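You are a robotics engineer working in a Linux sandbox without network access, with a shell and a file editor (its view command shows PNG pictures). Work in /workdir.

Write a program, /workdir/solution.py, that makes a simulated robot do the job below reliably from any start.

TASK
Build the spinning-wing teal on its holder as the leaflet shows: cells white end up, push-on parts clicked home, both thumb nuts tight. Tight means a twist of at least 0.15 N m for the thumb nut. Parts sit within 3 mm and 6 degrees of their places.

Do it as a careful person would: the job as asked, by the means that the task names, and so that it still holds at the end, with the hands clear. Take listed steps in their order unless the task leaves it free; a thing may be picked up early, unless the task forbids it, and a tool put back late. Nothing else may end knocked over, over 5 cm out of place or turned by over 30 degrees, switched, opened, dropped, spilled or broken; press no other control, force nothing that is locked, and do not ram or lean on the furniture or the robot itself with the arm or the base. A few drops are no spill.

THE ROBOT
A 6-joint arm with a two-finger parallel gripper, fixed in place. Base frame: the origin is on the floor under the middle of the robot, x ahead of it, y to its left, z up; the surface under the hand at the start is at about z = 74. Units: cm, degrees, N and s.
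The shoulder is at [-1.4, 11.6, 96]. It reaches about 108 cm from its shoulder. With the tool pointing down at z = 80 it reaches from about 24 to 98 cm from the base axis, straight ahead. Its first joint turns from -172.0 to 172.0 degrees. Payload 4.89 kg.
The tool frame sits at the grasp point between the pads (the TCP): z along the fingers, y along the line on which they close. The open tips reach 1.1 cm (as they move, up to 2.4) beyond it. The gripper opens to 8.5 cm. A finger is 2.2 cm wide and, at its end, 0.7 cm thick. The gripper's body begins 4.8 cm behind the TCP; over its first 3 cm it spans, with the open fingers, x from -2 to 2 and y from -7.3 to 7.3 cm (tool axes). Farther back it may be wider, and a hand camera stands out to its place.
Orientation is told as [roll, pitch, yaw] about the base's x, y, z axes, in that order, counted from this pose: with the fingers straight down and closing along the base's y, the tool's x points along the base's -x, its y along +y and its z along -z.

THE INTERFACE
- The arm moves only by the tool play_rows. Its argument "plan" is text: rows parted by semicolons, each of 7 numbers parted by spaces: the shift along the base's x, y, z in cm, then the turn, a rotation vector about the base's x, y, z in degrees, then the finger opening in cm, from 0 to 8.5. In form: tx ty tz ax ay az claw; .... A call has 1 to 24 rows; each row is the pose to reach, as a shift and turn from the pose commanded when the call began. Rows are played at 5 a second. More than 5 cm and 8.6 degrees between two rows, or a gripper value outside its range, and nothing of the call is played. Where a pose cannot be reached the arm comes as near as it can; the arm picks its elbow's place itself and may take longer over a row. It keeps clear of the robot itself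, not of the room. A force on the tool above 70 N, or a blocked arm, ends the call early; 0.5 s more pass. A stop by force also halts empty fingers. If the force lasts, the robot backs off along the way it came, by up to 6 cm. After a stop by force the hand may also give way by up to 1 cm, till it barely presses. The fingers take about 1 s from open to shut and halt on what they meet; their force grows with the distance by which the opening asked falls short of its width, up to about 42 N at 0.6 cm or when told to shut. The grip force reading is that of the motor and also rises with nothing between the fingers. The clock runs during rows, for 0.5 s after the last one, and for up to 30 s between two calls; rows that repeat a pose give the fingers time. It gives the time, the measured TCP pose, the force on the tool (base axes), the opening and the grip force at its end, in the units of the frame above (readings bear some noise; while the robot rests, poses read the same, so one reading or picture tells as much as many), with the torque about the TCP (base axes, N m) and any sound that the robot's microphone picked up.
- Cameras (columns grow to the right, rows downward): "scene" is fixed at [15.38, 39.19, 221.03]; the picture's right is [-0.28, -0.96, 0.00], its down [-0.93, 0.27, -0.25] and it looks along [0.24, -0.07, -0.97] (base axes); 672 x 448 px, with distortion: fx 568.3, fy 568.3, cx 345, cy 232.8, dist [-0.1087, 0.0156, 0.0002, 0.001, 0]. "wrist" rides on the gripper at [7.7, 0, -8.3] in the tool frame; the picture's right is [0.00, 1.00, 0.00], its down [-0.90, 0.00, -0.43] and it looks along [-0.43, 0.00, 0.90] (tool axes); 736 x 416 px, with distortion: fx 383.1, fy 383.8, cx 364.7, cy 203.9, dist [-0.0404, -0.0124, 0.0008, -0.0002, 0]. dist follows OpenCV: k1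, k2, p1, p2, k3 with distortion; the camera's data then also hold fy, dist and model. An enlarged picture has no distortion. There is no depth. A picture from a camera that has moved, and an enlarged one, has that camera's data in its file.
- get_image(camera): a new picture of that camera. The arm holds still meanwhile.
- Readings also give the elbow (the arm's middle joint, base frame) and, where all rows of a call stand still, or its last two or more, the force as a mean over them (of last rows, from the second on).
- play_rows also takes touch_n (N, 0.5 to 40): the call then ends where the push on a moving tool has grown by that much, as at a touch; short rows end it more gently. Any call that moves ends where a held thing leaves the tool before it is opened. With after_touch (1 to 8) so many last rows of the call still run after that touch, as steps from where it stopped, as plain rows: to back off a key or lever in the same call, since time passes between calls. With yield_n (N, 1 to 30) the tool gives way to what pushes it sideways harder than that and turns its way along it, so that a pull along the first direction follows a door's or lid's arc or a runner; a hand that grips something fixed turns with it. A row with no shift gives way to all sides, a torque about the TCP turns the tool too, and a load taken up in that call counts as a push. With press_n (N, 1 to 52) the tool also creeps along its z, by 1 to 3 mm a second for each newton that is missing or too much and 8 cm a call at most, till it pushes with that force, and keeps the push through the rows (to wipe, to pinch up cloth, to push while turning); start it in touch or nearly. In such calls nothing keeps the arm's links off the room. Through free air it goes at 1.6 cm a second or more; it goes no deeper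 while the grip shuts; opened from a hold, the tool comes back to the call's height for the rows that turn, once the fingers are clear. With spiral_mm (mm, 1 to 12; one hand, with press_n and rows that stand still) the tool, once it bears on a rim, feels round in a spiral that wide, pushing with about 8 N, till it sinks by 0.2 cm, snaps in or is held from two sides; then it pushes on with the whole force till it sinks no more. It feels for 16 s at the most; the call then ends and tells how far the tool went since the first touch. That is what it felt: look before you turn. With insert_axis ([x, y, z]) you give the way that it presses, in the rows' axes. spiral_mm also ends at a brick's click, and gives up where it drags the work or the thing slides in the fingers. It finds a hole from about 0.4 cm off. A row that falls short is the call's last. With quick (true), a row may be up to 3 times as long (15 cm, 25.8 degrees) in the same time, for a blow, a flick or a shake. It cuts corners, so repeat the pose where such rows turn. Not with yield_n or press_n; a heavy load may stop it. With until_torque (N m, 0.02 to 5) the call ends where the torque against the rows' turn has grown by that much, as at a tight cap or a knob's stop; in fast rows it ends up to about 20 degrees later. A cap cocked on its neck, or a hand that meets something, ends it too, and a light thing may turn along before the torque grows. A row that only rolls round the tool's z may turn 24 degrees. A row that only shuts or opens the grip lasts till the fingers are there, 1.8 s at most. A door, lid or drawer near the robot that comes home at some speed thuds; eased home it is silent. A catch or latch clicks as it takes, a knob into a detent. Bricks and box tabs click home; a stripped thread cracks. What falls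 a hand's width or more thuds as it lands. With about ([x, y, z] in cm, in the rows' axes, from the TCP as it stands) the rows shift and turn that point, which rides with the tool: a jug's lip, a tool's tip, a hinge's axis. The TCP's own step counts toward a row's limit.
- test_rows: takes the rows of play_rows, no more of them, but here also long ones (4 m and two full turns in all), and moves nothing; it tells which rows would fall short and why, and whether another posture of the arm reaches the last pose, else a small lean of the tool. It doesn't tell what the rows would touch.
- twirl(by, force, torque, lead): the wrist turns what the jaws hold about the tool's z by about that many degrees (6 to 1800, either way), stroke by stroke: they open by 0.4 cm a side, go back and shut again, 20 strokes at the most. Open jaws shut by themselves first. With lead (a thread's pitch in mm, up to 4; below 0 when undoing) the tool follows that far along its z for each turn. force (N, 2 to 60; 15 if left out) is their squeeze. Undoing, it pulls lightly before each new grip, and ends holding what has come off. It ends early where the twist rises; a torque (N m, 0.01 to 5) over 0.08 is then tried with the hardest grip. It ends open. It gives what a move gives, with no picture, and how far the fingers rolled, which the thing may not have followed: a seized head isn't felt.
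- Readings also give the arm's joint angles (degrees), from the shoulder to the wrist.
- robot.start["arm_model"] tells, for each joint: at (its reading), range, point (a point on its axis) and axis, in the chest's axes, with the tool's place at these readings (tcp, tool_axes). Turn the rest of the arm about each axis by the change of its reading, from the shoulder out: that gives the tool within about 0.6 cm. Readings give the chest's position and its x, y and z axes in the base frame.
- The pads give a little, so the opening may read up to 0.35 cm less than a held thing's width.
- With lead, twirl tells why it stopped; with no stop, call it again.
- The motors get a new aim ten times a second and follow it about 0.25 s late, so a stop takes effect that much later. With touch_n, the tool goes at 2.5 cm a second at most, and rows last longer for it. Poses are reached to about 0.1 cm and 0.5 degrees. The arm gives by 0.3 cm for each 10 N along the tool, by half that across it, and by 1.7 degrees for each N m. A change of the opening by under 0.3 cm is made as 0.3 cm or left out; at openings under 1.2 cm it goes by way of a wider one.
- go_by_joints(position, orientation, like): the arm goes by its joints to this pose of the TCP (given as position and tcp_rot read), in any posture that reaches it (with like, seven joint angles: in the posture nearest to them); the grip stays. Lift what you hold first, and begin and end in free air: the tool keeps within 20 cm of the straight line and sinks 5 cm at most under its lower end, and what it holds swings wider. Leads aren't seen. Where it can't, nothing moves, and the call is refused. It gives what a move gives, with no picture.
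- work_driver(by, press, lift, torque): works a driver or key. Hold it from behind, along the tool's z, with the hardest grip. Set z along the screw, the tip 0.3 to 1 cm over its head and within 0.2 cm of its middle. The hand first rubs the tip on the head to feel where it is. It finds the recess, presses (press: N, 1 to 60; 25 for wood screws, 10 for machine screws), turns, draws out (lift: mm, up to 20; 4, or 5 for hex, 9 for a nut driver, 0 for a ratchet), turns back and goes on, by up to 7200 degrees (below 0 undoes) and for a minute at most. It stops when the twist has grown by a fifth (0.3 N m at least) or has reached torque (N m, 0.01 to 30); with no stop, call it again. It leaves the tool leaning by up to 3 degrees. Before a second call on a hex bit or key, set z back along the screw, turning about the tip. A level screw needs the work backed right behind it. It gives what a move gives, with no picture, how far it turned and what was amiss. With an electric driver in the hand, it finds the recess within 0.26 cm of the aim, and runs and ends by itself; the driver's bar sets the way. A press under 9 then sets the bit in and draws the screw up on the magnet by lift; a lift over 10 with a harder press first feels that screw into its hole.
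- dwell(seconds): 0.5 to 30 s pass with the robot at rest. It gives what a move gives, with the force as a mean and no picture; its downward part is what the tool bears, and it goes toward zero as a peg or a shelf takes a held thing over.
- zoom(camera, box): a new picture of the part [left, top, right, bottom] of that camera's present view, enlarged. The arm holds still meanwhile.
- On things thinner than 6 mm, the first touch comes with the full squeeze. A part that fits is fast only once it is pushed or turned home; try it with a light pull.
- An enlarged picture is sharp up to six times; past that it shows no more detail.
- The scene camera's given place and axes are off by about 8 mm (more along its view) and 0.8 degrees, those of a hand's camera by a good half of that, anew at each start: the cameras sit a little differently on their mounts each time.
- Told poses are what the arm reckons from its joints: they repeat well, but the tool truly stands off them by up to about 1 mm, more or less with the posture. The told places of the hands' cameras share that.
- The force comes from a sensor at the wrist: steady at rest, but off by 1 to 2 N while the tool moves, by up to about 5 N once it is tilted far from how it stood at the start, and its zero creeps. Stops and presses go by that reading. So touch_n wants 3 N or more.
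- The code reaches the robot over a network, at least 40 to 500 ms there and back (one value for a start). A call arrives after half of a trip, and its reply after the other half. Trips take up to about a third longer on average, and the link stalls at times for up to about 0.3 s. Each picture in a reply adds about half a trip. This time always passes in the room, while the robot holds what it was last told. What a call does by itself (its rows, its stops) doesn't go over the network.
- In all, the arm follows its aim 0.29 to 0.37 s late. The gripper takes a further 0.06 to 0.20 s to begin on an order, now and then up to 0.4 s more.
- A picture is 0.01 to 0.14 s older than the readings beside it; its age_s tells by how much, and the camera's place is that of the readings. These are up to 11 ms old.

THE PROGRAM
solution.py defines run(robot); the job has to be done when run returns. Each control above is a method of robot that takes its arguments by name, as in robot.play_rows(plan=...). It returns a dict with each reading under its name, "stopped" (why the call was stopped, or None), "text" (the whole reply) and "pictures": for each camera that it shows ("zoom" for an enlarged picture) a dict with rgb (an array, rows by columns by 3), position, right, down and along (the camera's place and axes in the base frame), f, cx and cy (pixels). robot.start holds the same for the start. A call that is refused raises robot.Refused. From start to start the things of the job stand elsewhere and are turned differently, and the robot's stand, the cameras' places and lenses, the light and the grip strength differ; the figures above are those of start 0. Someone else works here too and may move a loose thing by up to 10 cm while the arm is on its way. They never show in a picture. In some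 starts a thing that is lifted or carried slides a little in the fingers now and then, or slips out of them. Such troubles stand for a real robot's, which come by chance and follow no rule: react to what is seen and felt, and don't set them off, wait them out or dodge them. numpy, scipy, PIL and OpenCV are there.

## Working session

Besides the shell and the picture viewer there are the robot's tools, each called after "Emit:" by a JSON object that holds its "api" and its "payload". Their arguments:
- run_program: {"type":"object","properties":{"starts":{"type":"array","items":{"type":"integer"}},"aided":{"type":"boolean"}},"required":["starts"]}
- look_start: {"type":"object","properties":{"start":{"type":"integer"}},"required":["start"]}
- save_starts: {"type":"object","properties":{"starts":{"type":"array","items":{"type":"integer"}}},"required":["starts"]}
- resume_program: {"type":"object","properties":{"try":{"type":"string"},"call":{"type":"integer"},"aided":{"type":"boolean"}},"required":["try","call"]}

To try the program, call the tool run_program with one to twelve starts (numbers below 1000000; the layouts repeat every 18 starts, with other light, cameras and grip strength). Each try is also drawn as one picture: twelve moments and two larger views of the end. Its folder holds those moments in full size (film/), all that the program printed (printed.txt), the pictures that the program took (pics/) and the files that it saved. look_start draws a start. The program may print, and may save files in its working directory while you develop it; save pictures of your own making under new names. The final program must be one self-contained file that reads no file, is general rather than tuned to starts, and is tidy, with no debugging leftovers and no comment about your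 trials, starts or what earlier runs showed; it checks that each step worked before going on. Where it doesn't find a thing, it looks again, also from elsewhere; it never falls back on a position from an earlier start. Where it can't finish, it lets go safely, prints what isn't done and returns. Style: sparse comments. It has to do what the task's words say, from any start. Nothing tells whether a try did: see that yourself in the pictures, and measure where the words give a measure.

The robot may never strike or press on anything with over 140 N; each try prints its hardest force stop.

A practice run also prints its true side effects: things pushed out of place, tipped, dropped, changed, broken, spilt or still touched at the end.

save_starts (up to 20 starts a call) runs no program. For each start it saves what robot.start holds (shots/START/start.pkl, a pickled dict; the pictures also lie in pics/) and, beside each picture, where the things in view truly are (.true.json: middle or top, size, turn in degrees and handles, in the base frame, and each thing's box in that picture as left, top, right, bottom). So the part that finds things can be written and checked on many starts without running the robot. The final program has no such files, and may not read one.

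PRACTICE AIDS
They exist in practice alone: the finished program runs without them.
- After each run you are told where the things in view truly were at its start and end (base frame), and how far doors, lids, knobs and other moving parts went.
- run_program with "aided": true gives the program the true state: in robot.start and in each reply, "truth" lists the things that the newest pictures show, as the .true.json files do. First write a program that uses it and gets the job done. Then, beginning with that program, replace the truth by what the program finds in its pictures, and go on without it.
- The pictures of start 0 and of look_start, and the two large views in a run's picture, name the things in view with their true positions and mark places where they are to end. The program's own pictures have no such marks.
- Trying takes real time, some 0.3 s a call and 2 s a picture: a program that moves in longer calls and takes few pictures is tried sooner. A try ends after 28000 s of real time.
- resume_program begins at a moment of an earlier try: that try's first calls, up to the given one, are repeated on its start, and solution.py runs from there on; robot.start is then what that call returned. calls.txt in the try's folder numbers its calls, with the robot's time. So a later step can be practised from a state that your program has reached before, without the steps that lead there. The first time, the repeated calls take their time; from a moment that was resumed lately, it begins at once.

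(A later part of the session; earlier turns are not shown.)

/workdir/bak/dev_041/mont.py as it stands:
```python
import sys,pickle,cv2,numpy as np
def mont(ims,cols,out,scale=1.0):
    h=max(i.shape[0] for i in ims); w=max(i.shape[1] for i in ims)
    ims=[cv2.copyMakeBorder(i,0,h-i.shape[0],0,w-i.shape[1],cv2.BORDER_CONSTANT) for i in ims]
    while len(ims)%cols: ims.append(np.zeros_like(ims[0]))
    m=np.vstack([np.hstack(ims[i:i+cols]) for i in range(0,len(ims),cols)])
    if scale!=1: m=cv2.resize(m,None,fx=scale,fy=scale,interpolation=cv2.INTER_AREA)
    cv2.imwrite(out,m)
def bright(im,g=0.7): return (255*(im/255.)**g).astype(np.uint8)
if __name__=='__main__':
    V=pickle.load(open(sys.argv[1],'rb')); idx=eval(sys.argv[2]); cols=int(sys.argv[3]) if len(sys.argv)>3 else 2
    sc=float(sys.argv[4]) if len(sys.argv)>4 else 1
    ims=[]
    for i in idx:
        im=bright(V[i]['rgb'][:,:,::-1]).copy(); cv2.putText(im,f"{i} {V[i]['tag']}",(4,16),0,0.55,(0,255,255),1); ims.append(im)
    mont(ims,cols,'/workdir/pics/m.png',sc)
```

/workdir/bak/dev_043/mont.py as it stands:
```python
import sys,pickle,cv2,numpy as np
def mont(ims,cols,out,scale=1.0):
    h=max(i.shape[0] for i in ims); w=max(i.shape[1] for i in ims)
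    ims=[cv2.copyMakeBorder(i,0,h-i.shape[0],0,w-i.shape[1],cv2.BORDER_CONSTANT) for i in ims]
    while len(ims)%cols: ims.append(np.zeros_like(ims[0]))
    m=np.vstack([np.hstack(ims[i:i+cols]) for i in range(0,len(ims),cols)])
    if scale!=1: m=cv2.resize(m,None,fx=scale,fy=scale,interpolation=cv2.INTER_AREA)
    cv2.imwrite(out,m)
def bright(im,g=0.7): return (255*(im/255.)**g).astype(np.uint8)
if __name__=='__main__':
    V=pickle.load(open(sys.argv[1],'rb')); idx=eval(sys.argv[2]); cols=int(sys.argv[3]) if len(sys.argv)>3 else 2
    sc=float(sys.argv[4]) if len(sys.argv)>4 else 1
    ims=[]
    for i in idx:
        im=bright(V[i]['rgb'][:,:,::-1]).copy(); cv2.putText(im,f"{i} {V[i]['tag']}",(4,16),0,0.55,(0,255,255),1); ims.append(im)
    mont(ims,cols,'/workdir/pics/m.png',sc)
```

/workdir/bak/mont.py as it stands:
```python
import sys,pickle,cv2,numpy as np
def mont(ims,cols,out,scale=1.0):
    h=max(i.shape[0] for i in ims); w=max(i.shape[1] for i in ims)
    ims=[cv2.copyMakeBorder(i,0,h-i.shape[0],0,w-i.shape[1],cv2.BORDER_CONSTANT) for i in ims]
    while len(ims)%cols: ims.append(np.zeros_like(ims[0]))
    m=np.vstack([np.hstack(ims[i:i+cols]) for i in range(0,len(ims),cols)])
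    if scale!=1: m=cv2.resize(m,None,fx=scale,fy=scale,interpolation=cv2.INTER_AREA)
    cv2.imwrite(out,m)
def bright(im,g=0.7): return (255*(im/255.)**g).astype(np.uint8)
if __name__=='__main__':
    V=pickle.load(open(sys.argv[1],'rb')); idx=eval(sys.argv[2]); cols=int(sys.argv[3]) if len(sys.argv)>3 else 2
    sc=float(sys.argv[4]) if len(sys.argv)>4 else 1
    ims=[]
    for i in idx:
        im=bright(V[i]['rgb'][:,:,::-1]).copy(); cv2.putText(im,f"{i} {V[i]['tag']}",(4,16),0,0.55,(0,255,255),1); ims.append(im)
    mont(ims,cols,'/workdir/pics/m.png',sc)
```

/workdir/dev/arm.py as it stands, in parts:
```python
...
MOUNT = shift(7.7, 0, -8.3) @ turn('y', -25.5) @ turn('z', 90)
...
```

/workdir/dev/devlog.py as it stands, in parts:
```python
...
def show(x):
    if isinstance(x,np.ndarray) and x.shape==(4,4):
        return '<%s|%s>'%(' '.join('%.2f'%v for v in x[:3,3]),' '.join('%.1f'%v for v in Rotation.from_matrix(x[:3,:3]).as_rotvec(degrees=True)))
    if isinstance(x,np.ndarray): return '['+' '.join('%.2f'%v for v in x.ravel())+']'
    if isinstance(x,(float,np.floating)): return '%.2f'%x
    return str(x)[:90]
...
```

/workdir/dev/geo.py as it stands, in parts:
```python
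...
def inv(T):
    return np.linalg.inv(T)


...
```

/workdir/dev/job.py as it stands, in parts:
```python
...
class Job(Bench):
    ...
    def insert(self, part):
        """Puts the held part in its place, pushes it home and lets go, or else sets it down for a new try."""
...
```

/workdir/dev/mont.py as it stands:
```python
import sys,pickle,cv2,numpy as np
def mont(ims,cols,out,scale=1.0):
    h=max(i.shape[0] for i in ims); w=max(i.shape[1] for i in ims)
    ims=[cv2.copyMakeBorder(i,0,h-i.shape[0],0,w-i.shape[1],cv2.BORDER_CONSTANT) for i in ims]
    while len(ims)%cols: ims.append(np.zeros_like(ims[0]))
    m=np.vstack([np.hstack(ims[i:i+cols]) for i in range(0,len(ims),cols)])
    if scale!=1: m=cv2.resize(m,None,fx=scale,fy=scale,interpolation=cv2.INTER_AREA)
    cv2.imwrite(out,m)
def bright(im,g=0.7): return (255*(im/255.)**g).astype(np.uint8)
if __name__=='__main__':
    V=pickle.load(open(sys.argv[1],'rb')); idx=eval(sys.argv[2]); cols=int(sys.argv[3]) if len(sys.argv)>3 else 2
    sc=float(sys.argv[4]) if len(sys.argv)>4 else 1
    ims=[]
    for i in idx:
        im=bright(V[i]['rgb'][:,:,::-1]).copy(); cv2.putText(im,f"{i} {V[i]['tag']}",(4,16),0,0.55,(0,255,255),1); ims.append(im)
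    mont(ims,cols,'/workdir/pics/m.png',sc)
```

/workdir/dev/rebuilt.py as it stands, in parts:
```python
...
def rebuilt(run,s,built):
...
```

```bash
cd /workdir && cat dev/arm.py; sed -n 1,310p dev/geo.py
```

```text
from parts import *

DOWN = turn('y', 180)
MOUNT = shift(7.7, 0, -8.3) @ turn('y', -25.5) @ turn('z', 90)
WRIST_LIMIT, LINK_RADIUS = 171.0, 6.5
BODY = body_shape()


def between(A, B, t):
    T = twist(np.r_[0, 0, 0, np.radians(rotvec(B @ inv(A))) * t]) @ A
    T[:3, 3] = A[:3, 3] + t * (B[:3, 3] - A[:3, 3])
    return T


def apart(A, B):
    return np.linalg.norm(A[:3, 3] - B[:3, 3]), np.linalg.norm(rotvec(B @ inv(A)))


def raised(T, dz):
    return shift(0, 0, dz) @ T


def tilt(T):
    """How far the tool leans from straight down."""
    return np.degrees(np.arccos(np.clip(-T[2, 2], -1, 1)))


class Arm:
    def __init__(self, robot):
        self.robot, start = robot, robot.start
        model = start['arm_model']
        point, axis = np.array(model['point']), np.array(model['axis'])
        self.base = point[0] @ np.array(start['chest axes']) + start['chest position']
        flat = point - np.outer(point @ axis[1], axis[1])
        self.upper, self.fore = np.linalg.norm(flat[3] - flat[1]), np.linalg.norm(flat[4] - flat[3])
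        self.stretch = self.upper + self.fore
        self.offset = (point[6] - point[0]) @ axis[1]
        self.elbow_link = abs((point[6] - point[5]) @ axis[5])
        self.length = (np.array(model['tcp']) - point[5]) @ axis[6]
        self.mount, self.biases, self.holding, self.clicks, self.pops = MOUNT.copy(), [], 0.0, 0, 0
        self.missed = []
        self.read(start)
        self.aim, self.claw = self.pose.copy(), min(8.5, self.gap)
        self.lens = start['pictures']['wrist']

    def read(self, reply):
        self.reply = reply
        axes = Rotation.from_euler('xyz', reply['tcp_rot'], degrees=True).as_matrix()
        self.pose = placed(axes, reply['position']) @ DOWN
        self.gap, self.force = reply['finger_gap'], np.array(reply['contact_force'])
        self.torque = np.array(reply['ft_torque'])
        self.listen(reply)

    def listen(self, reply):
        """Keeps count of the catches that snap home and of those that pop out again."""
        heard = str(reply.get('heard'))
        self.clicks, self.pops = self.clicks + heard.count('snap'), self.pops + heard.count('pop')
        return reply

    def wrist(self, p, z):
        """For the tool at p, pointing along z: the wrist's centre and the axis of the arm's plane."""
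        centre = p - self.length * z
        x, y = centre[:2] - self.base[:2]
        a = np.arctan2(y, x) - np.arcsin(min(1.0, self.offset / np.hypot(x, y)))
        return centre, np.array([-np.sin(a), np.cos(a), 0])

    def posture(self, T):
        """The span from shoulder to wrist, the last joint's angle and the forearm's end."""
        z, y = T[:3, 2], T[:3, 1]
        centre, normal = self.wrist(T[:3, 3], z)
        end = centre + self.elbow_link * unit(np.cross(normal, z)) - self.offset * normal
        roll = np.degrees(np.arctan2(np.cross(normal, y) @ z, normal @ y))
        return np.linalg.norm(end - self.base), roll, end

    def links(self, T):
        """Points along the upper arm, the forearm and the wrist's joints."""
        (span, _, end), (centre, normal) = self.posture(T), self.wrist(T[:3, 3], T[:3, 2])
        along, out = unit(end - self.base), (self.upper ** 2 - self.fore ** 2 + span ** 2) / (2 * span)
        elbow = self.base + out * along + np.sqrt(max(0.0, self.upper ** 2 - out ** 2)) * np.cross(along, normal)
        side = self.offset * normal
        return np.vstack([np.linspace(self.base, elbow, 10) + side, np.linspace(elbow, end, 12),
                          np.linspace(end, end + side, 5), np.linspace(end + side, centre, 4)])

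    def hits(self, T, gap, others, margin):
        """Whether the hand at T, or the arm that holds it there, comes within margin of the others or the table."""
        if lowest(BODY, T) < TABLE + 0.6 or collides(hand_shape(round(gap, 1)), T, others, margin):
            return True
        links, room = self.links(T), LINK_RADIUS + max(margin, 0.0) + 0.8
        return (collides(BODY, T, others, margin + 0.4) or links[:, 2].min() < TABLE + room
                or any(shape.within(apply(inv(at), links), room) for shape, at in others))

    def beyond(self, T):
        """How far T is out of reach; below 0 if the arm would fold too tightly or lean back on the robot there."""
        span, _, end = self.posture(T)
        bend = np.arccos(min(1.0, (self.upper ** 2 - self.fore ** 2 + span ** 2) / (2 * span * self.upper)))
        back = np.degrees(bend - np.arccos((end - self.base)[2] / span))
        if back > 12 and heading(end - self.base) > 20:
            return (12 - back) / 3
        return span - np.clip(span, 14 + tilt(T) / 4.5, self.stretch - 0.8)

    def reaches(self, T):
        _, roll, end = self.posture(T)
        outward = (end - self.base)[:2] @ (T[:2, 3] - self.base[:2]) > 0
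        return outward and self.beyond(T) == 0 and abs(roll) < WRIST_LIMIT

    def rolled(self, p, z, roll):
        normal = self.wrist(p, z)[1]
        y = turn(z, roll)[:3, :3] @ unit(normal - (normal @ z) * z)
        return placed(np.column_stack([np.cross(y, z), y, z]), p)

    def in_reach(self, T):
        """T, moved towards the base or away from it until it is well within reach."""
        for _ in range(40):
            extra = self.beyond(T)
            if extra == 0:
                break
            T = shift(*-(extra + 0.1 * np.sign(extra)) * unit(T[:2, 3] - self.base[:2])) @ T
        return T

    def play(self, poses, claws=None, **options):
        """Plays the poses as rows; True if they all ran."""
        claws = [self.claw] * len(poses) if claws is None else claws
        while poses:
            n = min(24, len(poses))
            turns = [rotvec(T @ inv(self.aim)) for T in poses[:n]]
            n = next((i for i, v in enumerate(turns) if np.linalg.norm(v) > 170), n)
            rows = [(*(T[:3, 3] - self.aim[:3, 3]), *v, c) for T, v, c in zip(poses[:n], turns, claws)]
            self.read(self.robot.play_rows(plan=';'.join(' '.join(f'{x:.4f}' for x in r) for r in rows), **options))
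            self.claw, self.aim = claws[n - 1], poses[n - 1].copy()
            poses, claws = poses[n:], claws[n:]
            short = self.reply['stopped'] or 'out of reach' in self.reply['text'] or apart(self.aim, self.pose)[0] > 2.0
            if short or 'press_n' in options:
                self.sync()
            if self.gap < self.holding - 0.55:
                raise Slipped()
            if short:
                return False
        return True

    def sync(self):
        """Takes the measured pose for the commanded one, which a stop or a press leaves unknown."""
        self.aim = self.pose.copy()

    def steps(self, A, B, step, angle=7.0):
        d, a = apart(A, B)
        n = max(1, int(np.ceil(max(d / step, a / angle))))
        return [between(A, B, (i + 1) / n) for i in range(n)]

    def line(self, T, step=2.0, rest=1, **options):
        return self.play(self.steps(self.aim, T, step) + [T] * rest, **options)

    def roll(self, angle, wait=0, **options):
        turns = np.linspace(0, angle, int(abs(angle) / 20.5) + 2)[1:]
        return self.play([self.aim] * wait + [self.aim @ turn('z', a) for a in turns], **options)

    def route(self, T, height):
        """Up, round the base with the last joint kept in its range, and down to T."""
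        A, B = (self.in_reach(raised(E, max(0.0, height - E[2, 3]))) for E in (self.aim, T))
        ra, rb = A[:3, 3] - self.base, B[:3, 3] - self.base
        a, b = (np.array([np.hypot(*r[:2]), heading(r), r[2], self.posture(E)[1], *E[:3, 2]])
                for r, E in ((ra, A), (rb, B)))
        n = int(max(apart(A, B)[0] / 3, abs(b[3] - a[3]) / 6, apart(A, B)[1] / 6)) + 1
        path = [self.aim, A]
        for v in np.linspace(a, b, n + 1)[1:]:
            p = self.base + apply(turn('z', v[1]), [v[0], 0, v[2]])
            path.append(self.in_reach(self.rolled(p, unit(v[4:]), v[3])))
        return path + [T]

    def follow(self, path, claw=None, step=4.0):
        if claw is not None:
            self.claw = claw
        poses = [E for A, B in zip(path, path[1:]) if max(apart(A, B)) > 1e-3 for E in self.steps(A, B, step, 8.3)]
        if not self.play(poses + [path[-1]] * 2):
            raise Stopped('the arm was stopped on its way: ' + str(self.reply['stopped']))

    def jaws(self, claw):
        self.play([self.aim] * 3, [float(np.clip(claw, 0, 8.5))] * 3)

    def look(self, points=None, most=4.0):
        """A picture from the hand's camera, enlarged round these points."""
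        size = np.array(self.lens['rgb'].shape[1::-1], float)
        low, high = np.zeros(2), size
        if points is not None:
            Q = apply(inv(self.pose @ self.mount), points)
            uv = self.lens['f'] * Q[:, :2] / np.maximum(Q[:, 2:], 1.0) + [self.lens['cx'], self.lens['cy']]
            uv = np.clip(uv, 0, size)
            span = size * np.clip(((np.ptp(uv, axis=0) + 24) / size).max(), 1 / most, 1)
            low = np.clip((uv.min(0) + uv.max(0) - span) / 2, 0, size - span)
            high = low + span
        reply = self.robot.zoom(camera='wrist', box=[int(round(x)) for x in (*low, *high)])
        pic = self.listen(reply)['pictures']['zoom']
        axes = Rotation.from_matrix(np.column_stack([pic['right'], pic['down'], pic['along']]))
        tool = placed(axes.as_matrix(), pic['position']) @ inv(MOUNT)
        if len(self.biases) < 10:
            self.biases.append(tool[:3, 3] - self.pose[:3, 3])
        tool[:3, 3] -= np.median(self.biases, axis=0)
        return View(pic, tool, self.mount, [(hand_shape(self.gap), tool)])

    def facing(self, target, distance, yaw, lean):
        """The tool pose that puts the camera this far from target, its view leaning from the vertical."""
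        T = turn('z', yaw) @ turn('y', 25.5 - lean) @ DOWN
        camera = T @ MOUNT
        T[:3, 3] = np.asarray(target) - distance * camera[:3, 2] - camera[:3, 3]
        return T
from collections import namedtuple
from contextlib import suppress
from functools import cached_property, lru_cache
from itertools import islice, product

import cv2
import numpy as np
from scipy.interpolate import CubicSpline
from scipy.ndimage import maximum_filter
from scipy.spatial import ConvexHull, cKDTree
from scipy.spatial.transform import Rotation

UP = np.array([0.0, 0.0, 1.0])
TABLE = 74.0
Solid = namedtuple('Solid', 'planes points middle radius paint')


class Trouble(Exception):
    """A step did not work out."""


class Slipped(Trouble):
    """What the fingers held has left them."""


class Stopped(Trouble):
    """The arm has met something on its way."""


def unit(v):
    v = np.asarray(v, float)
    return v / np.maximum(np.linalg.norm(v, axis=-1, keepdims=True), 1e-12)


def shift(x=0.0, y=0.0, z=0.0):
    T = np.eye(4)
    T[:3, 3] = x, y, z
    return T


def placed(R, p):
    T = shift(*p)
    T[:3, :3] = R
    return T


def twist(v):
    return placed(Rotation.from_rotvec(v[3:]).as_matrix(), v[:3])


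def turn(axis, deg):
    axis = np.eye(3)['xyz'.index(axis)] if isinstance(axis, str) else unit(axis)
    return twist(np.r_[0, 0, 0, axis * np.radians(deg)])


def inv(T):
    return np.linalg.inv(T)


def apply(T, P):
    return np.asarray(P, float) @ T[:3, :3].T + T[:3, 3]


def rotvec(T):
    return Rotation.from_matrix(T[:3, :3]).as_rotvec(degrees=True)


def heading(v):
    return np.degrees(np.arctan2(v[1], v[0]))


def ring(x, y, z, r, n=20):
    a = 2 * np.pi * np.arange(n) / n
    return np.column_stack([x + r * np.cos(a), y + r * np.sin(a), np.full(n, float(z))])


def rect(x0, x1, y0, y1, z):
    return np.array([(x0, y0, z), (x1, y0, z), (x1, y1, z), (x0, y1, z)], float)


def mirrored(half, z):
    """A closed outline from its half on the +y side."""
    pts = list(half) + [(x, -y) for x, y in reversed(half) if y != 0]
    return np.array([(x, y, z) for x, y in pts], float)


def box(x0, x1, y0, y1, z0, z1, c=0.0):
    if c == 0:
        return np.vstack([rect(x0, x1, y0, y1, z0), rect(x0, x1, y0, y1, z1)])
    return np.vstack([box(x0, x1, y0 + c, y1 - c, z0 + c, z1 - c), box(x0 + c, x1 - c, y0, y1, z0 + c, z1 - c),
                      box(x0 + c, x1 - c, y0 + c, y1 - c, z0, z1)])


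def lathe(x, y, *profile):
    """A round solid from (z, radius) pairs."""
    return np.vstack([ring(x, y, z, r) for z, r in profile])


class Shape:
    """A part as convex solids, with the edges and colours that it shows."""

    def __init__(self):
        self.vertices, self.edges, self.solids, self.patches = np.zeros((0, 3)), [], [], []
        self.samples = {}

    def solid(self, pts, paint=None, edges=True, crease=35.0, floor=-np.inf):
        hull = ConvexHull(pts)
        planes, middle = hull.equations, (pts.min(0) + pts.max(0)) / 2
        self.solids.append(Solid(np.unique(planes.round(6), axis=0), pts, middle,
                                 np.linalg.norm(pts - middle, axis=1).max(), paint))
        base, self.vertices = len(self.vertices), np.vstack([self.vertices, pts])
        for f, others in enumerate(hull.neighbors if edges else []):
            for k, g in enumerate(others):
                bend = planes[f, :3] @ planes[g, :3]
                i, j = np.delete(hull.simplices[f], k)
                if f < g and bend < 0.9999 and max(pts[i, 2], pts[j, 2]) > floor:
                    self.edges.append((base + i, base + j, *planes[f, :3], *planes[g, :3],
                                       bend > np.cos(np.radians(crease))))
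        return self

    def line(self, pts, normal=UP, closed=True):
        base, self.vertices = len(self.vertices), np.vstack([self.vertices, pts])
        for i in range(len(pts) - (not closed)):
            self.edges.append((base + i, base + (i + 1) % len(pts), *normal, *normal, False))
        return self

    def patch(self, pts, paint, normal=UP):
        self.patches.append((pts, paint, np.array(normal)))
        return self

    @cached_property
    def middle(self):
        return (self.vertices.min(0) + self.vertices.max(0)) / 2

    @cached_property
    def paints(self):
        return sorted({s.paint for s in self.solids if s.paint} | {p[1] for p in self.patches if p[1]})

    @cached_property
    def skin(self):
        """Points along all edges of the solids."""
        out = []
        for solid in self.solids:
            faces = ConvexHull(solid.points).simplices
            edges = np.unique(np.sort(np.vstack([faces[:, :2], faces[:, 1:], faces[:, ::2]])), axis=0)
            out.append(solid.points)
            for a, b in solid.points[edges]:
                out.append(np.linspace(a, b, int(np.linalg.norm(b - a) / max(0.35, solid.radius / 8)) + 2)[1:-1])
        P = np.vstack(out)
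        return P[np.unique((P / 0.25).round(), axis=0, return_index=True)[1]]

    @cached_property
    def dots(self):
        """For each paint: points spread over its faces, with normals as long as the area that they stand for."""
        faces = {paint: [] for paint in self.paints}
        for solid in (s for s in self.solids if s.paint):
            hull = ConvexHull(solid.points)
            faces[solid.paint] += zip(solid.points[hull.simplices], hull.equations[:, :3])
        for pts, paint, normal in (p for p in self.patches if p[1]):
            faces[paint] += [(np.array([pts.mean(0), a, b]), normal) for a, b in zip(pts, np.roll(pts, 1, 0))]
        rng, out = np.random.default_rng(0), {}
        for paint in faces:
            corners, normals = (np.array(k) for k in zip(*faces[paint]))
            areas = np.linalg.norm(np.cross(corners[:, 1] - corners[:, 0], corners[:, 2] - corners[:, 0]), axis=1) / 2
            n = 400 // len(faces)
            k = np.searchsorted(areas.cumsum(), (np.arange(n) + 0.5) / n * areas.sum())
            P = (rng.dirichlet([1, 1, 1], n)[:, None] @ corners[k])[:, 0]
            bare = [not self.within(p[None], 0) for p in P + 0.05 * normals[k]]
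            out[paint] = P[bare], normals[k][bare] * areas.sum() / n
        return out

    @cached_property
    def radius(self):
        return np.linalg.norm(self.vertices - self.middle, axis=1).max()

    def within(self, P, margin):
        P = P[np.linalg.norm(P - self.middle, axis=1) < self.radius + margin]
        for planes, _, middle, radius, _ in self.solids if len(P) else ():
            near = P[np.linalg.norm(P - middle, axis=1) < radius + margin]
            if ((near @ planes[:, :3].T + planes[:, 3]).max(1) < margin).any():
                return True
        return False

    def sampled(self, step):
        if step not in self.samples:
            E = np.array(self.edges, float)
            ends = E[:, :2].astype(int)
            length = np.linalg.norm(self.vertices[ends[:, 1]] - self.vertices[ends[:, 0]], axis=1)
            count = np.maximum(1, np.round(length / step)).astype(int)
            e = np.repeat(np.arange(len(E)), count)
            t = np.concatenate([(np.arange(n) + 0.5) / n for n in count])
            self.samples[step] = (ends[e], t[:, None], E[e, 2:5], E[e, 5:8], E[e, 8] > 0,
                                  np.minimum(1.0, length / count / step)[e])
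        return self.samples[step]

    def hides(self, eye, P, margin=-0.02):
        hidden = np.zeros(len(P), bool)
        sight = unit(P - eye)
        for planes, _, middle, radius, _ in self.solids:
            k = np.flatnonzero(np.linalg.norm(np.cross(sight, middle - eye), axis=1) < radius + abs(margin))
            a = P[k] @ planes[:, :3].T + planes[:, 3] - margin
            b = planes[:, :3] @ eye + planes[:, 3] - margin
            with np.errstate(divide='ignore', invalid='ignore'):
                s = a / (a - b)
            enter = np.where((a > 0) & (b <= 0), s, 0).max(1)
            leave = np.where((a <= 0) & (b > 0), s, 1).min(1)
            hidden[k] |= (enter < leave) & ~((a > 0) & (b > 0)).any(1)
        return hidden

    def visible(self, eye, step):
        """Points, directions and weights of the edges that show from eye."""
        ends, t, n1, n2, smooth, weight = self.sampled(step)
        a, b = self.vertices[ends[:, 0]], self.vertices[ends[:, 1]]
        P = a + t * (b - a)
        sight = unit(eye - P)
        f1, f2 = (sight * n1).sum(1), (sight * n2).sum(1)
        k = np.flatnonzero(np.where(smooth, f1 * f2 < 0, np.maximum(f1, f2) > 0.1))
        k = k[~self.hides(eye, P[k])]
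        return P[k], unit(b - a)[k], weight[k]


def collides(shape, pose, others, margin):
    """Whether the shape comes within margin of any of the other shapes, given with their poses."""
    for other, at in others:
        T = inv(at) @ pose
        if np.linalg.norm(apply(T, shape.middle) - other.middle) < shape.radius + other.radius + margin:
            if other.within(apply(T, shape.skin), margin) or shape.within(apply(inv(T), other.skin), margin):
                return True
    return False


def lowest(shape, pose):
    return (shape.vertices @ pose[2, :3]).min() + pose[2, 3]


class View:
    """A picture without distortion, with the pose of the tool that carried the camera."""

    def __init__(self, pic, tool, mount, blockers=()):
        self.rgb, self.f, self.centre = pic['rgb'], pic['f'], np.array([pic['cx'], pic['cy']])
        self.tool, self.mount, self.blockers = tool, mount, list(blockers)
        self.size = np.array(self.rgb.shape[1::-1])
        self.tone = cv2.GaussianBlur(np.sqrt(self.rgb.astype(np.float32) / 255 + 0.02), (0, 0), 0.9)

    @property
    def camera(self):
        return self.tool @ self.mount

    def project(self, P):
        Q = apply(inv(self.camera), P)
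        return self.f * Q[..., :2] / np.maximum(Q[..., 2:], 0.5) + self.centre

    def on_plane(self, uv, z):
        uv = np.asarray(uv, float)
        C = self.camera
        ray = np.concatenate([(uv - self.centre) / self.f, np.ones(uv.shape[:-1] + (1,))], -1) @ C[:3, :3].T
        return C[:3, 3] + ray * (z - C[2, 3]) / np.minimum(ray[..., 2:], -1e-3)

    def at(self, image, P):
        """The image's values where these points show, and 0 for those out of view."""
        uv = np.clip(np.rint(self.project(P)), -1, self.size).astype(int) + 1
        return np.pad(image, 1)[uv[..., 1], uv[..., 0]]

    def grain(self, blur):
        """Each pixel's edge direction as a complex number of twice its angle and of size 0 to 1."""
        slope = cv2.Sobel(self.tone, -1, 1, 0) + 1j * cv2.Sobel(self.tone, -1, 0, 1)
        square = (slope ** 2).sum(2)
        x, y, size = (cv2.GaussianBlur(k, (0, 0), max(blur, 0.5)) for k in (square.real, square.imag, abs(square)))
        return (x + 1j * y) / (size + 0.02 / max(blur, 1))

    def outline(self, shape, pose, step):
        """The shape's edge points in view: own frame, pixel, normal in the picture, weight, pixels per cm."""
        eye = self.camera[:3, 3]
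        P, D, w = shape.visible(apply(inv(pose), eye), step)
        W = apply(pose, P)
        uv = self.project(W)
        scale = self.f / np.linalg.norm(W - eye, axis=1)
        d = (self.project(apply(pose, P + 0.01 * D)) - uv) * 100
        ok = ((uv > 5) & (uv < self.size - 6)).all(1) & (np.linalg.norm(d, axis=1) > 0.25 * scale)
        for other, at in self.blockers:
            if other is not shape:
                ok[ok] = ~other.hides(apply(inv(at), eye), apply(inv(at), W[ok]), 0.05)
        return P[ok], uv[ok], unit(d[ok])[:, ::-1] * [1, -1], w[ok], scale[ok]

    def edges_near(self, uv, normal, reach):
        """For each point, the offset along its normal (pixels) and the strength of the likeliest edge."""
        n = int(np.ceil(reach)) + 2
        offs = np.arange(-n, n + 1, dtype=float)
        along = normal[:, ::-1] * [1, -1]
        profile = 0
        for side in (-2, 0, 2):
            xy = ((uv + side * along)[:, None] + offs[:, None] * normal[:, None]).astype(np.float32)
            profile = profile + cv2.remap(self.tone, xy[..., 0], xy[..., 1], cv2.INTER_LINEAR,
                                          borderMode=cv2.BORDER_REPLICATE) / 3
        g = np.linalg.norm(profile[:, 2:] - profile[:, :-2], axis=2)
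        mid, offs = g[:, 1:-1], offs[2:-2]
        peak = (mid >= g[:, :-2]) & (mid >= g[:, 2:])
        best = (peak * np.minimum(mid, 0.15) * np.exp(-(offs / reach) ** 2)).argmax(1)
        i = np.arange(len(uv))
        lo, top, hi = g[i, best], g[i, best + 1], g[i, best + 2]
        sub = np.clip(0.5 * (hi - lo) / np.maximum(2 * top - lo - hi, 1e-6), -0.5, 0.5)
        return offs[best] + sub, top * peak[i, best]


def hull_line(radii, z, n=64):
    """A smooth symmetric outline from radii at even angles, nose to tail."""
    a = np.linspace(0, np.pi, len(radii))
    t = np.linspace(-np.pi, np.pi, n, endpoint=False)
    r = CubicSpline(a, radii, bc_type='clamped')(abs(t))
    return np.column_stack([2.4 * r * np.cos(t), r * np.sin(t), np.full(n, float(z))])
```

```bash
cd /workdir && grep -h ' calib ' runs/0{34,41,42}_*/notes.txt | cut -c1-200 | sort -k3 | head -50; ls runs/043_start159/pics | head -30; cat dev/zm.py
```

```text
21 calib [0.72 0.91] <0.06 -0.00 0.35|0.1 -0.4 -0.3> <56.77 19.01 73.99|0.0 0.1 180.0>
21 calib [0.74 0.87] <-0.01 0.12 -0.49|-0.0 -0.1 -0.2> <56.72 19.01 74.03|0.1 -0.0 179.9>
21 calib [0.75 0.84] <0.07 -0.23 1.47|-0.3 -0.3 0.2> <66.79 9.03 74.03|-0.1 -0.1 -180.0>
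21 calib [0.79 0.91] <-0.14 -0.19 -0.43|-0.2 -0.0 -0.0> <66.78 24.09 73.99|0.2 0.0 180.0>
21 calib [0.79 0.91] <0.31 0.07 0.15|-0.2 0.2 0.2> <66.83 24.01 74.05|-0.1 -0.1 -179.9>
21 calib [0.80 0.86] <0.16 -0.06 0.92|-0.4 0.6 0.3> <61.83 18.96 74.06|0.1 0.2 179.9>
21 calib [0.80 0.91] <0.43 -0.13 -0.17|-0.5 -0.1 0.1> <66.80 13.99 74.08|0.1 0.1 180.0>
21 calib [0.81 0.88] <-0.06 0.04 -0.53|0.1 0.1 0.3> <61.77 19.02 73.96|-0.2 -0.2 -179.9>
21 calib [0.81 0.89] <-0.07 -0.27 -0.06|-0.5 0.2 -0.1> <51.78 9.00 73.98|0.2 0.2 179.9>
21 calib [0.82 0.86] <0.23 0.31 0.04|-0.1 -0.0 0.1> <51.81 8.93 73.97|0.1 0.2 179.9>
21 calib [0.82 0.88] <-0.62 0.12 -0.75|-0.4 0.2 0.1> <56.79 13.99 74.05|0.2 0.1 180.0>
21 calib [0.82 0.89] <-0.51 -0.27 -0.79|-0.3 0.1 -0.1> <56.78 14.06 74.00|-0.1 -0.1 -179.9>
21 calib [0.82 0.90] <-0.04 0.02 -0.26|-0.1 -0.1 0.0> <66.79 23.97 74.04|0.1 0.0 179.8>
21 calib [0.82 0.90] <-0.15 -0.36 0.80|0.1 -0.1 0.2> <51.87 14.01 74.07|0.1 -0.1 -179.9>
21 calib [0.82 0.91] <0.41 -0.41 -0.62|0.3 0.2 -0.3> <56.75 13.99 74.00|0.2 0.2 180.0>
21 calib [0.82 0.92] <0.17 0.09 -0.39|-0.5 0.2 -0.3> <56.79 13.97 74.04|-0.1 -0.2 -180.0>
21 calib [0.83 0.86] <-0.09 0.22 0.22|-0.0 0.5 0.1> <56.71 13.94 73.97|0.1 0.2 179.9>
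21 calib [0.83 0.90] <-0.17 -0.25 -0.58|0.1 0.0 -0.1> <51.87 24.04 74.05|-0.1 -0.1 -179.9>
21 calib [0.83 0.90] <0.11 0.49 1.14|-0.3 -0.1 0.2> <66.86 28.94 73.97|-0.1 -0.0 180.0>
21 calib [0.83 0.91] <0.31 -0.30 -1.07|-0.3 0.2 -0.2> <56.78 14.09 74.05|0.1 0.1 180.0>
21 calib [0.83 0.92] <-0.24 -0.21 -0.43|-0.6 -0.5 -0.1> <61.86 18.89 74.07|0.2 0.2 180.0>
21 calib [0.84 0.87] <0.03 -0.05 0.24|0.4 -0.1 0.1> <61.87 18.94 74.04|0.0 -0.2 -179.9>
21 calib [0.84 0.87] <0.10 -0.13 -1.01|-0.1 0.4 -0.2> <61.80 19.04 74.03|-0.2 -0.1 -180.0>
21 calib [0.84 0.88] <0.08 0.51 0.06|-0.3 0.4 -0.5> <66.79 24.00 74.00|0.2 0.1 180.0>
21 calib [0.84 0.91] <0.16 -0.07 0.37|0.4 0.3 0.2> <66.79 24.01 74.00|-0.2 -0.0 -180.0>
21 calib [0.84 0.91] <0.32 -0.35 0.34|-0.4 0.1 0.3> <61.88 18.99 73.99|0.0 -0.2 -180.0>
21 calib [0.85 0.91] <-0.15 0.07 -0.26|0.1 -0.2 -0.3> <61.77 23.99 74.03|0.2 0.1 179.9>
21 calib [0.85 0.91] <-0.21 0.10 -0.24|0.1 0.2 -0.2> <51.85 18.99 74.04|0.1 0.2 179.9>
21 calib [0.85 0.91] <0.04 0.35 0.42|-0.1 -0.0 0.2> <61.76 18.96 74.03|-0.1 -0.2 -180.0>
21 calib [0.85 0.92] <0.23 0.32 0.04|-0.5 -0.2 0.0> <61.76 29.03 74.03|0.2 0.0 180.0>
21 calib [0.86 0.89] <0.19 0.11 -0.00|-0.3 0.3 0.3> <61.74 24.02 74.11|-0.2 -0.2 -179.9>
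21 calib [0.86 0.89] <0.32 0.17 -1.10|0.3 0.3 0.4> <51.82 9.01 74.05|-0.1 -0.0 -180.0>
21 calib [0.86 0.92] <0.17 -0.32 -0.47|-0.5 0.5 -0.3> <51.76 8.98 74.05|0.2 0.1 180.0>
21 calib [0.87 0.92] <-0.27 -0.01 -0.37|-0.7 0.4 -0.0> <51.88 24.03 74.11|-0.1 -0.1 -179.9>
21 calib [0.87 0.93] <0.06 -0.10 1.16|0.4 -0.0 -0.2> <51.87 18.92 74.08|-0.0 0.1 179.9>
21 calib [0.89 0.88] <-0.19 0.02 1.46|-0.2 0.6 0.1> <51.78 13.99 74.05|0.1 0.1 180.0>
000_scene.json
000_scene.png
000_wrist.json
000_wrist.png
002_zoom.json
002_zoom.png
005_zoom.json
005_zoom.png
007_zoom.json
007_zoom.png
010_zoom.json
010_zoom.png
012_zoom.json
012_zoom.png
015_zoom.json
015_zoom.png
018_zoom.json
018_zoom.png
020_zoom.json
020_zoom.png
024_zoom.json
024_zoom.png
027_zoom.json
027_zoom.png
031_zoom.json
031_zoom.png
040_zoom.json
040_zoom.png
049_zoom.json
049_zoom.png
"""pictures of a built run: python3 dev/zm.py RUN_start k k ..."""
import sys,cv2,glob,re,numpy as np
sys.path.insert(0,'/workdir/dev')
from mont import mont
ims=[]
for a in sys.argv[2:]:
    s,ks=a.split(':'); P=sorted(glob.glob(f'/workdir/runs/{sys.argv[1]}_start{s}/pics/*zoom*.png'),key=lambda p:int(re.search(r'pics/(\d+)',p).group(1)))
    for k in ks.split(','):
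        im=(255*(cv2.imread(P[int(k)])/255.)**0.75).astype(np.uint8); cv2.putText(im,f'{s}:{k}',(4,22),0,0.8,(0,255,255),2); ims.append(im)
mont(ims,3,'/workdir/pics/m.png',0.66)
```

```bash
cd /workdir && python3 dev/zm.py 043 159:6,7,8,9,10,11; cat > /tmp/g.py <<'E'
import sys; sys.path.insert(0,'/workdir/dev')
from rebuilt import *
for s in range(158,170):
    try: j,V=rebuilt('043',s,0); print(s, devlog.show(inv(MOUNT)@V[0].mount))
    except Exception as e: print(s,'err',e)
E
python3 /tmp/g.py; head -30 runs/043_start159/calls.txt | cut -c1-120; cat dev/load.py
```

```text
calib [0.85 0.9 ] <61.79 23.77 74.05|-0.1 -0.1 -179.9>
158 <-0.35 0.07 -0.88|-0.1 0.4 0.4>
calib [0.47 0.9 ] <51.83 13.97 73.93|-0.0 -0.1 180.0>
159 <0.44 0.30 -1.04|-0.1 -0.3 0.2>
calib [0.06 0.92] <56.46 18.14 74.03|0.0 -0.0 173.7>
160 <0.05 -0.09 -0.86|0.1 0.0 0.0>
calib [0.16 0.45] <61.64 23.53 74.00|0.0 0.0 -179.7>
161 <-0.05 0.34 0.31|0.0 -0.3 -0.0>
calib [0.82 0.9 ] <61.65 18.80 73.99|0.1 0.1 179.9>
162 <0.39 -0.71 0.52|-0.2 0.1 -0.5>
calib [0.81 0.9 ] <66.63 23.78 73.81|-0.2 -0.1 -180.0>
163 <0.05 0.15 -1.03|-0.2 0.0 0.1>
calib [0.86 0.92] <61.68 28.92 74.00|0.1 0.1 180.0>
164 <0.39 0.31 0.30|-0.2 0.2 -0.5>
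calib [0.89 0.9 ] <66.77 28.74 74.00|-0.1 -0.1 -180.0>
165 <-0.02 -0.11 -0.00|-0.6 0.6 0.2>
calib [0.85 0.92] <61.80 18.86 73.92|-0.2 -0.1 -179.9>
166 <0.06 0.20 -0.29|-0.2 0.2 0.1>
calib [0.76 0.88] <56.75 18.85 74.01|-0.0 -0.1 -180.0>
167 <-0.04 0.34 0.42|0.3 -0.2 -0.0>
calib [0.77 0.84] <66.58 9.08 73.98|0.1 0.0 179.9>
168 <-0.15 -0.11 0.00|0.4 0.2 -0.4>
calib [0.81 0.85] <66.81 14.04 74.04|-0.1 -0.1 -180.0>
169 <0.01 0.24 0.11|-0.1 0.0 0.0>
1 3.4 s play_rows
2 3.7 s zoom
3 6.2 s play_rows
4 6.5 s zoom
5 10.6 s play_rows
6 10.9 s zoom
7 13.4 s play_rows
8 13.7 s zoom
9 17.4 s play_rows
10 17.8 s zoom
11 20.3 s play_rows
12 20.6 s zoom
13 28.9 s play_rows
14 29.2 s zoom
15 33.6 s play_rows
16 33.9 s zoom
17 39.8 s play_rows
18 41.9 s play_rows
19 42.2 s zoom
20 46.7 s play_rows
21 47.0 s zoom
22 81.7 s play_rows
23 83.0 s play_rows
24 83.3 s zoom
25 85.2 s play_rows
26 88.0 s play_rows
27 89.9 s play_rows
28 91.4 s play_rows
29 97.3 s play_rows
30 99.0 s play_rows
"""offline state from a run: job from a checkpoint, views from its pictures"""
import sys,json; sys.path.insert(0,'/workdir/dev')
from mock import *
from after import zooms
import glob,re,cv2
def P4(p,r):
    T=shift(*p); T[:3,:3]=Rotation.from_rotvec(r,degrees=True).as_matrix(); return T
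def state(run,n=1e9):
    d='/workdir/runs/'+run; c=max(k for k in (int(re.search(r'cp(\d+)',f).group(1)) for f in glob.glob(d+'/cp*.pkl')) if k<=n)
    cp=pickle.load(open(f'{d}/cp{c}.pkl','rb'))
    j=M(int(run.split('start')[1])%18); j.__dict__.update(cp['rest']); j.holder.__dict__.update(cp['holder']); j.arm.__dict__.update(cp['arm'])
    for p,x in zip(j.parts,cp['parts']): p.__dict__.update({k:v for k,v in x.items() if k!='name'})
    j.was=None if cp['held'] is None else j.parts[cp['held']]; j.arm.holding=0
    return j
def views_of(run,j,a,b=1e9):
    out=[]
    for c,f in zooms('/workdir/runs/'+run):
        if a<c<=b:
            pic=json.load(open(f[:-3]+'json')); pic['rgb']=cv2.imread(f)[:,:,::-1].copy()
            told=shift(*pic['position']); told[:3,:3]=Rotation.from_matrix(np.column_stack([pic['right'],pic['down'],pic['along']])).as_matrix()
            tool=told@inv(MOUNT); tool[:3,3]-=np.median(j.arm.biases,axis=0)
            out.append(View(pic,tool,j.arm.mount,[(hand_shape(8.5),tool)])); out[-1].n=c
    return out
```

View /workdir/pics/m.png

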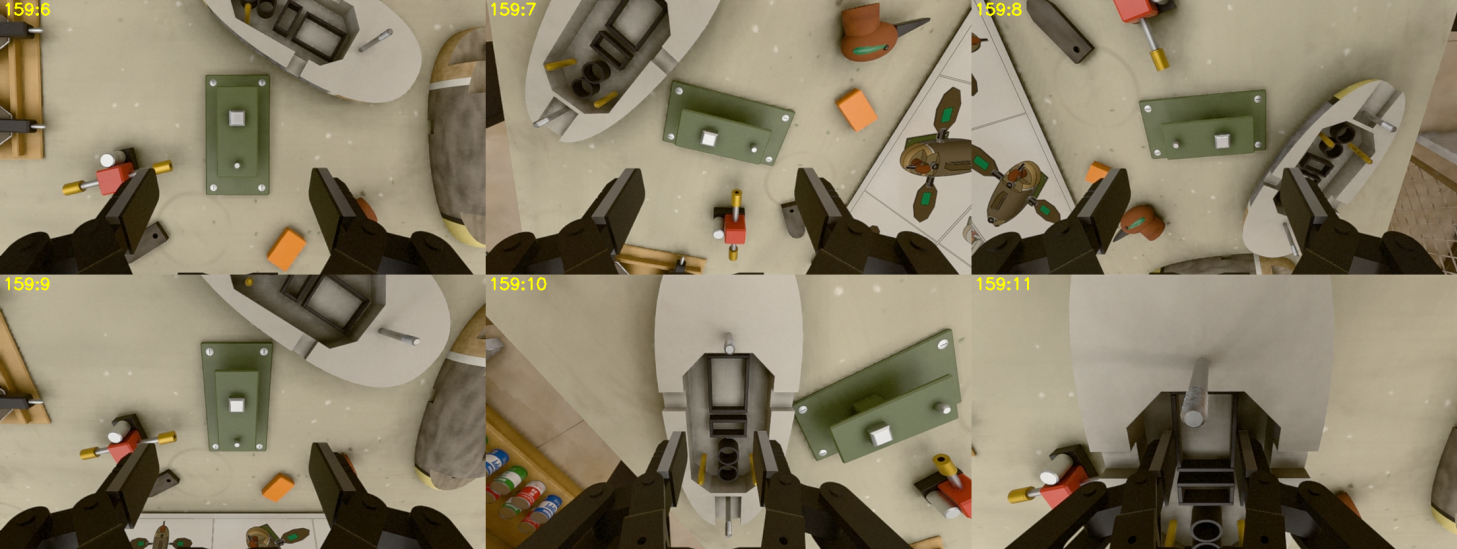

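```bash
cd /workdir && cat dev/mock.py | head -80; cat dev/devlog.py | head -70; cat runs/043_start159/pics/018_zoom.json; ls runs/043_start159
```

```text
"""offline run of the planning with true poses: python3 mock.py [-r SEED] layouts"""
from t3 import *
import job, bench, devlog
HOLD={0:(61.8,19),1:(66.8,24),2:(61.8,29),3:(66.8,29),4:(61.8,19),5:(56.8,19),6:(66.8,9),7:(66.8,14),8:(51.8,19),9:(61.8,19),10:(56.8,14),11:(66.8,24),12:(56.8,14),13:(51.8,9),14:(61.8,24),15:(51.8,14),16:(56.8,19),17:(61.8,24)}
job.note=bench.note=lambda *a,**k:None
class MArm(Arm):
    def play(s,poses,claws=None,**o):
        j=s.job; s.rows+=len(poses)
        for T,c in zip(poses,claws or [s.claw]*len(poses)):
            s.claw=c; s.gap=j.grip.width if j.held else max(c,j.want) ; s.aim=T.copy(); s.pose=T.copy()
            sp,roll,_=s.posture(T)
            if sp>s.stretch-0.3 or abs(roll)>174: j.say('REACH')
            if not j.contact:
                for p in [*j.parts,j.holder]:
                    if p.pose is None or p is j.held or p is j.target: continue
                    if s.hits(T,s.gap,[(p.shape,p.pose)],0.02) and lowest(BODY,T)>TABLE+.6: j.say('HAND~'+p.name)
                    if j.held and collides(j.held.shape,T@j.grasp,[(p.shape,p.pose)],0.02): j.say(j.held.name+'~'+p.name)
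                if s.hits(T,s.gap,[(LEAFLET,j.leaflet)],-0.3): j.say('HAND~'+('table' if lowest(BODY,T)<TABLE+.6 else 'leaflet'))
                if j.held and collides(j.held.shape,T@j.grasp,[(LEAFLET,j.leaflet)],0.3): j.say(j.held.name+'~leaflet')
        return True
class M(Job):
    def __init__(s,i,rng=None):
        r=R(); r.Refused=KeyError; r.start=pickle.load(open(f'/workdir/shots/{i}/start.pkl','rb'))
        Bench.__init__(s,MArm(r),[Part(*t) for t in STEPS]); s.arm.job=s; s.arm.rows=0; s.duck=None; s.log=[]; s.contact=False; s.target=None; s.want=0; s.i=i; s.rng=rng
    def say(s,t):
        if not s.log or s.log[-1]!=t: s.log.append(t)
    def survey(s):
        W=world(s.i); x,y=HOLD[s.i]; s.holder.pose=shift(x,y,74)@turn('z',180)
        L=[t for t in truth(s.i) if t['name']=='leaflet']
        s.leaflet=shift(L[0]['centre'][0]-9.65,L[0]['centre'][1],74) if L else shift(*eval(open('/workdir/dev/leaf.txt').read())[s.i],74)
        if s.rng: W=[W[k] for k in s.rng.permutation(len(W))]
        for p in s.parts: k=next(n for n,w in enumerate(W) if w[0] is p.kind); p.pose=W.pop(k)[1]
        s.rk=np.mean([apply(p.pose,p.shape.middle) for p in s.parts[-2:]],0); s.rack=between(s.parts[-1].pose,s.parts[-2].pose,.5)
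        if s.rng:
            for p in s.parts[:-2]:
                for _ in range(20):
                    d=s.rng.uniform(-7,7,2); T=spun(p.shape,shift(*d)@p.pose,s.rng.uniform(-180,180) if p.shape.radius<8 else 0); c=apply(T,p.shape.middle)
                    if c[0]>40 and np.hypot(c[0]-6,c[1])<103 and abs(c[:2]-s.rk[:2]).max()>13 and not collides(p.shape,T,s.others(p),2.0): p.pose=T; break
        g=np.stack(np.meshgrid(np.arange(42,76,2.0),np.arange(-20,62,2.0)),-1).reshape(-1,2)
        P=np.vstack([apply(T,sh.skin)[:,:2] for sh,T in s.others()])
        s.bare=g[(np.linalg.norm(g[:,None]-P,axis=2).min(1)>5)&(abs(g-s.rk[:2]).max(1)>16)]
    def look(s,*a): return None
    def locate(s,p): return True
    def tell_ends(s,p): p.sorted=True
    def inspect(s,p):
        c=apply(p.pose,p.shape.middle)
        for yaw in (0,80*np.sign(c[1]-s.holder.pose[1,3])): s.overlook(c,18+1.5*p.shape.radius,28,yaw)
        return True
    def measure_belly(s):
        for lean in (0,24): s.overlook(apply(s.duck,(-1,0,4)),30,lean)
    def see_held(s,v): return True
    def seat_of(s,p,v): return s.duck@p.seat
    def pick(s,p,g):
        s.target,s.want=p,g.width; r=Job.pick(s,p,g); s.target,s.want=None,0
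        s.say(p.kind.name[:4]+('%d'%tilt(s.arm.aim) if tilt(s.arm.aim)>1 else '')); return r
    def put_down(s,pose):
        p=s.held; s.travel(raised(pose,2.0)@inv(s.grasp)); s.arm.line(pose@inv(s.grasp)); s.say('>%d@%d,%d'%(tilt(s.arm.aim),*pose[:2,3])); s.target=p; s.let_go(); s.target=None; s.inspect(p)
    def insert(s,p):
        seat=s.align(p,shift()); s.contact=True; s.arm.line(seat@inv(s.grasp)); s.let_go(); s.contact=False; p.built=True; s.arm.clicks=9
if __name__=='__main__':
    a=sys.argv[1:]; seed=None
    if a[0]=='-r': seed=int(a[1]); a=a[2:]
    for i in map(int,a):
        t=time.time(); j=M(i,None if seed is None else np.random.default_rng(seed*100+i))
        try: j.build()
        except Trouble as e: j.say('TROUBLE '+str(e))
        print(i,'%ds'%(time.time()-t),j.arm.rows,' '.join(j.log).replace(' >','>'),flush=True)
import pickle, os, numpy as np, cv2, traceback
from scipy.spatial.transform import Rotation
L=None
SKIP=('text','pictures','truth','elbow','chest position','chest axes',"joints allow a turn about the tool's z of",'joint angles')
class Logged:
    def __init__(s, robot, n=0):
        s._r=robot; s.Refused=robot.Refused; s.start=robot.start; s.n=n; s.texts={}; s._f=open('log.txt','w'); s.notes=open('notes.txt','w'); s.k=0
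    def __getattr__(s,name):
        def f(**k):
            r=getattr(s._r,name)(**k); s.n+=1; s.texts[s.n]=r.get('text')
            a={x:(y if x!='plan' else '%d rows last %s'%(y.count(';')+1,' '.join('%g'%round(float(v),2) for v in y.split(';')[-1].split()))) for x,y in k.items()}
            extra={x:y for x,y in r.items() if x not in SKIP and 'times;' not in x and y is not None}
            print(s.n,name,*[f'{x}={y}' for x,y in a.items()],'->',' '.join(f'{x[:8]}={y}' for x,y in extra.items()),file=s._f,flush=True)
            return r
        return f
def show(x):
    if isinstance(x,np.ndarray) and x.shape==(4,4):
        return '<%s|%s>'%(' '.join('%.2f'%v for v in x[:3,3]),' '.join('%.1f'%v for v in Rotation.from_matrix(x[:3,:3]).as_rotvec(degrees=True)))
    if isinstance(x,np.ndarray): return '['+' '.join('%.2f'%v for v in x.ravel())+']'
    if isinstance(x,(float,np.floating)): return '%.2f'%x
    return str(x)[:90]
def note(*a,view=None,items=()):
    t=' '.join(map(show,a))
    if L is None: print(t); return
    if view is not None:
        L.k+=1; t+=' #%d'%L.k
        im=(255*(view.rgb[:,:,::-1]/255.)**0.75).astype(np.uint8).copy()
        for sh,T in items:
            for p in view.outline(sh,T,0.1)[1]: im[int(round(p[1])),int(round(p[0]))]=(255,0,255)
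        cv2.putText(im,'%d %s %s'%(L.k,a[0],show(a[1])),(4,16),0,0.55,(0,255,255),1); cv2.imwrite('o%d.jpg'%L.k,im,[1,93])
        from kinds import KINDS
        names={id(k.shape):n for n,k in KINDS.items()}
        pickle.dump(dict(rgb=view.rgb,f=view.f,cx=view.centre[0],cy=view.centre[1],tool=view.tool,mount=view.mount,gap=L.job.arm.gap,
            blockers=[(names[id(s)],T) for s,T in view.blockers if id(s) in names],items=[(names.get(id(s)),T) for s,T in items]),open('v%d.pkl'%L.k,'wb'))
    print(L.n,t,file=L.notes,flush=True); print('#',t,file=L._f,flush=True)
def checkpoint(job,name):
    if L is None: return
    arm={k:v for k,v in job.arm.__dict__.items() if k not in('robot','reply','follow')}
    P=lambda p:{k:v for k,v in p.__dict__.items() if k not in('kind','shape','seat')}
    rest={k:v for k,v in job.__dict__.items() if k not in('arm','parts','holder','held','pick')}
    pickle.dump(dict(arm=arm,parts=[P(p) for p in job.parts],holder=P(job.holder),held=job.parts.index(job.held) if job.held else None,rest=rest,n=L.n),open('cp%d.pkl'%L.n,'wb'))
    print(L.n,'== CP',name,file=L.notes,flush=True)
def add_drops(job,p):
    """practice only: opens the fingers at a random moment of a carry, to try the recovery"""
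    from geo import Slipped
    from arm import apart
    arm=job.arm; rng=np.random.default_rng(int(abs(job.arm.lens['rgb'].astype(int).sum()))); follow,pick=arm.follow,job.pick; fresh=[False]; count={}
    def npick(*a):
        r=pick(*a); fresh[0]=r; return r
    def nfollow(path,claw=None,step=4.0):
        if job.held and fresh[0]:
            fresh[0]=False
            if rng.random()<p and count.get(job.held.name,0)<2:
                count[job.held.name]=count.get(job.held.name,0)+1
                poses=[E for A,B in zip(path,path[1:]) if max(apart(A,B))>1e-3 for E in arm.steps(A,B,step,8.3)]+[path[-1]]*2
                k=int(rng.integers(0,min(len(poses)-2,21)+1)); poses=poses[:k+3]
                note('DROP',job.held.name,k,poses[min(k+1,len(poses)-1)][:3,3]-job.duck[:3,3])
                arm.play(poses,[0.]*k+[min(8.5,arm.holding+2)]*(len(poses)-k)); arm.sync()
                raise Slipped()
        return follow(path,claw,step)
    arm.follow,job.pick=nfollow,npick
def session(robot,Job,go):
    """runs go(job); a start that is a resumed one loads /workdir/dev/resume.txt's checkpoint"""
    global L
    resumed=robot.start['time_s']>0.5
    if resumed:
        cp=pickle.load(open(open('/workdir/dev/resume.txt').read().strip(),'rb')); L=Logged(robot,cp['n'])
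        L.start=pickle.load(open('/workdir/shots/0/start.pkl','rb')); job=Job(L)
        job.arm.__dict__.update(cp['arm']); job.__dict__.update(cp['rest']); job.holder.__dict__.update(cp['holder']); job.arm.reply=robot.start
        for p,d in zip(job.parts,cp['parts']): p.__dict__.update({k:v for k,v in d.items() if k!='name'})
{"position": [50.36, 13.93, 100.94], "right": [-0.0029, 1.0, 0.0008], "down": [0.9994, 0.0029, 0.0349], "along": [0.0349, 0.0009, -0.9994], "f": 350.2, "cx": 363.4, "cy": 204.3, "age_s": 0.041}calls.txt
film
film.png
pics
printed.txt
solution.py
```

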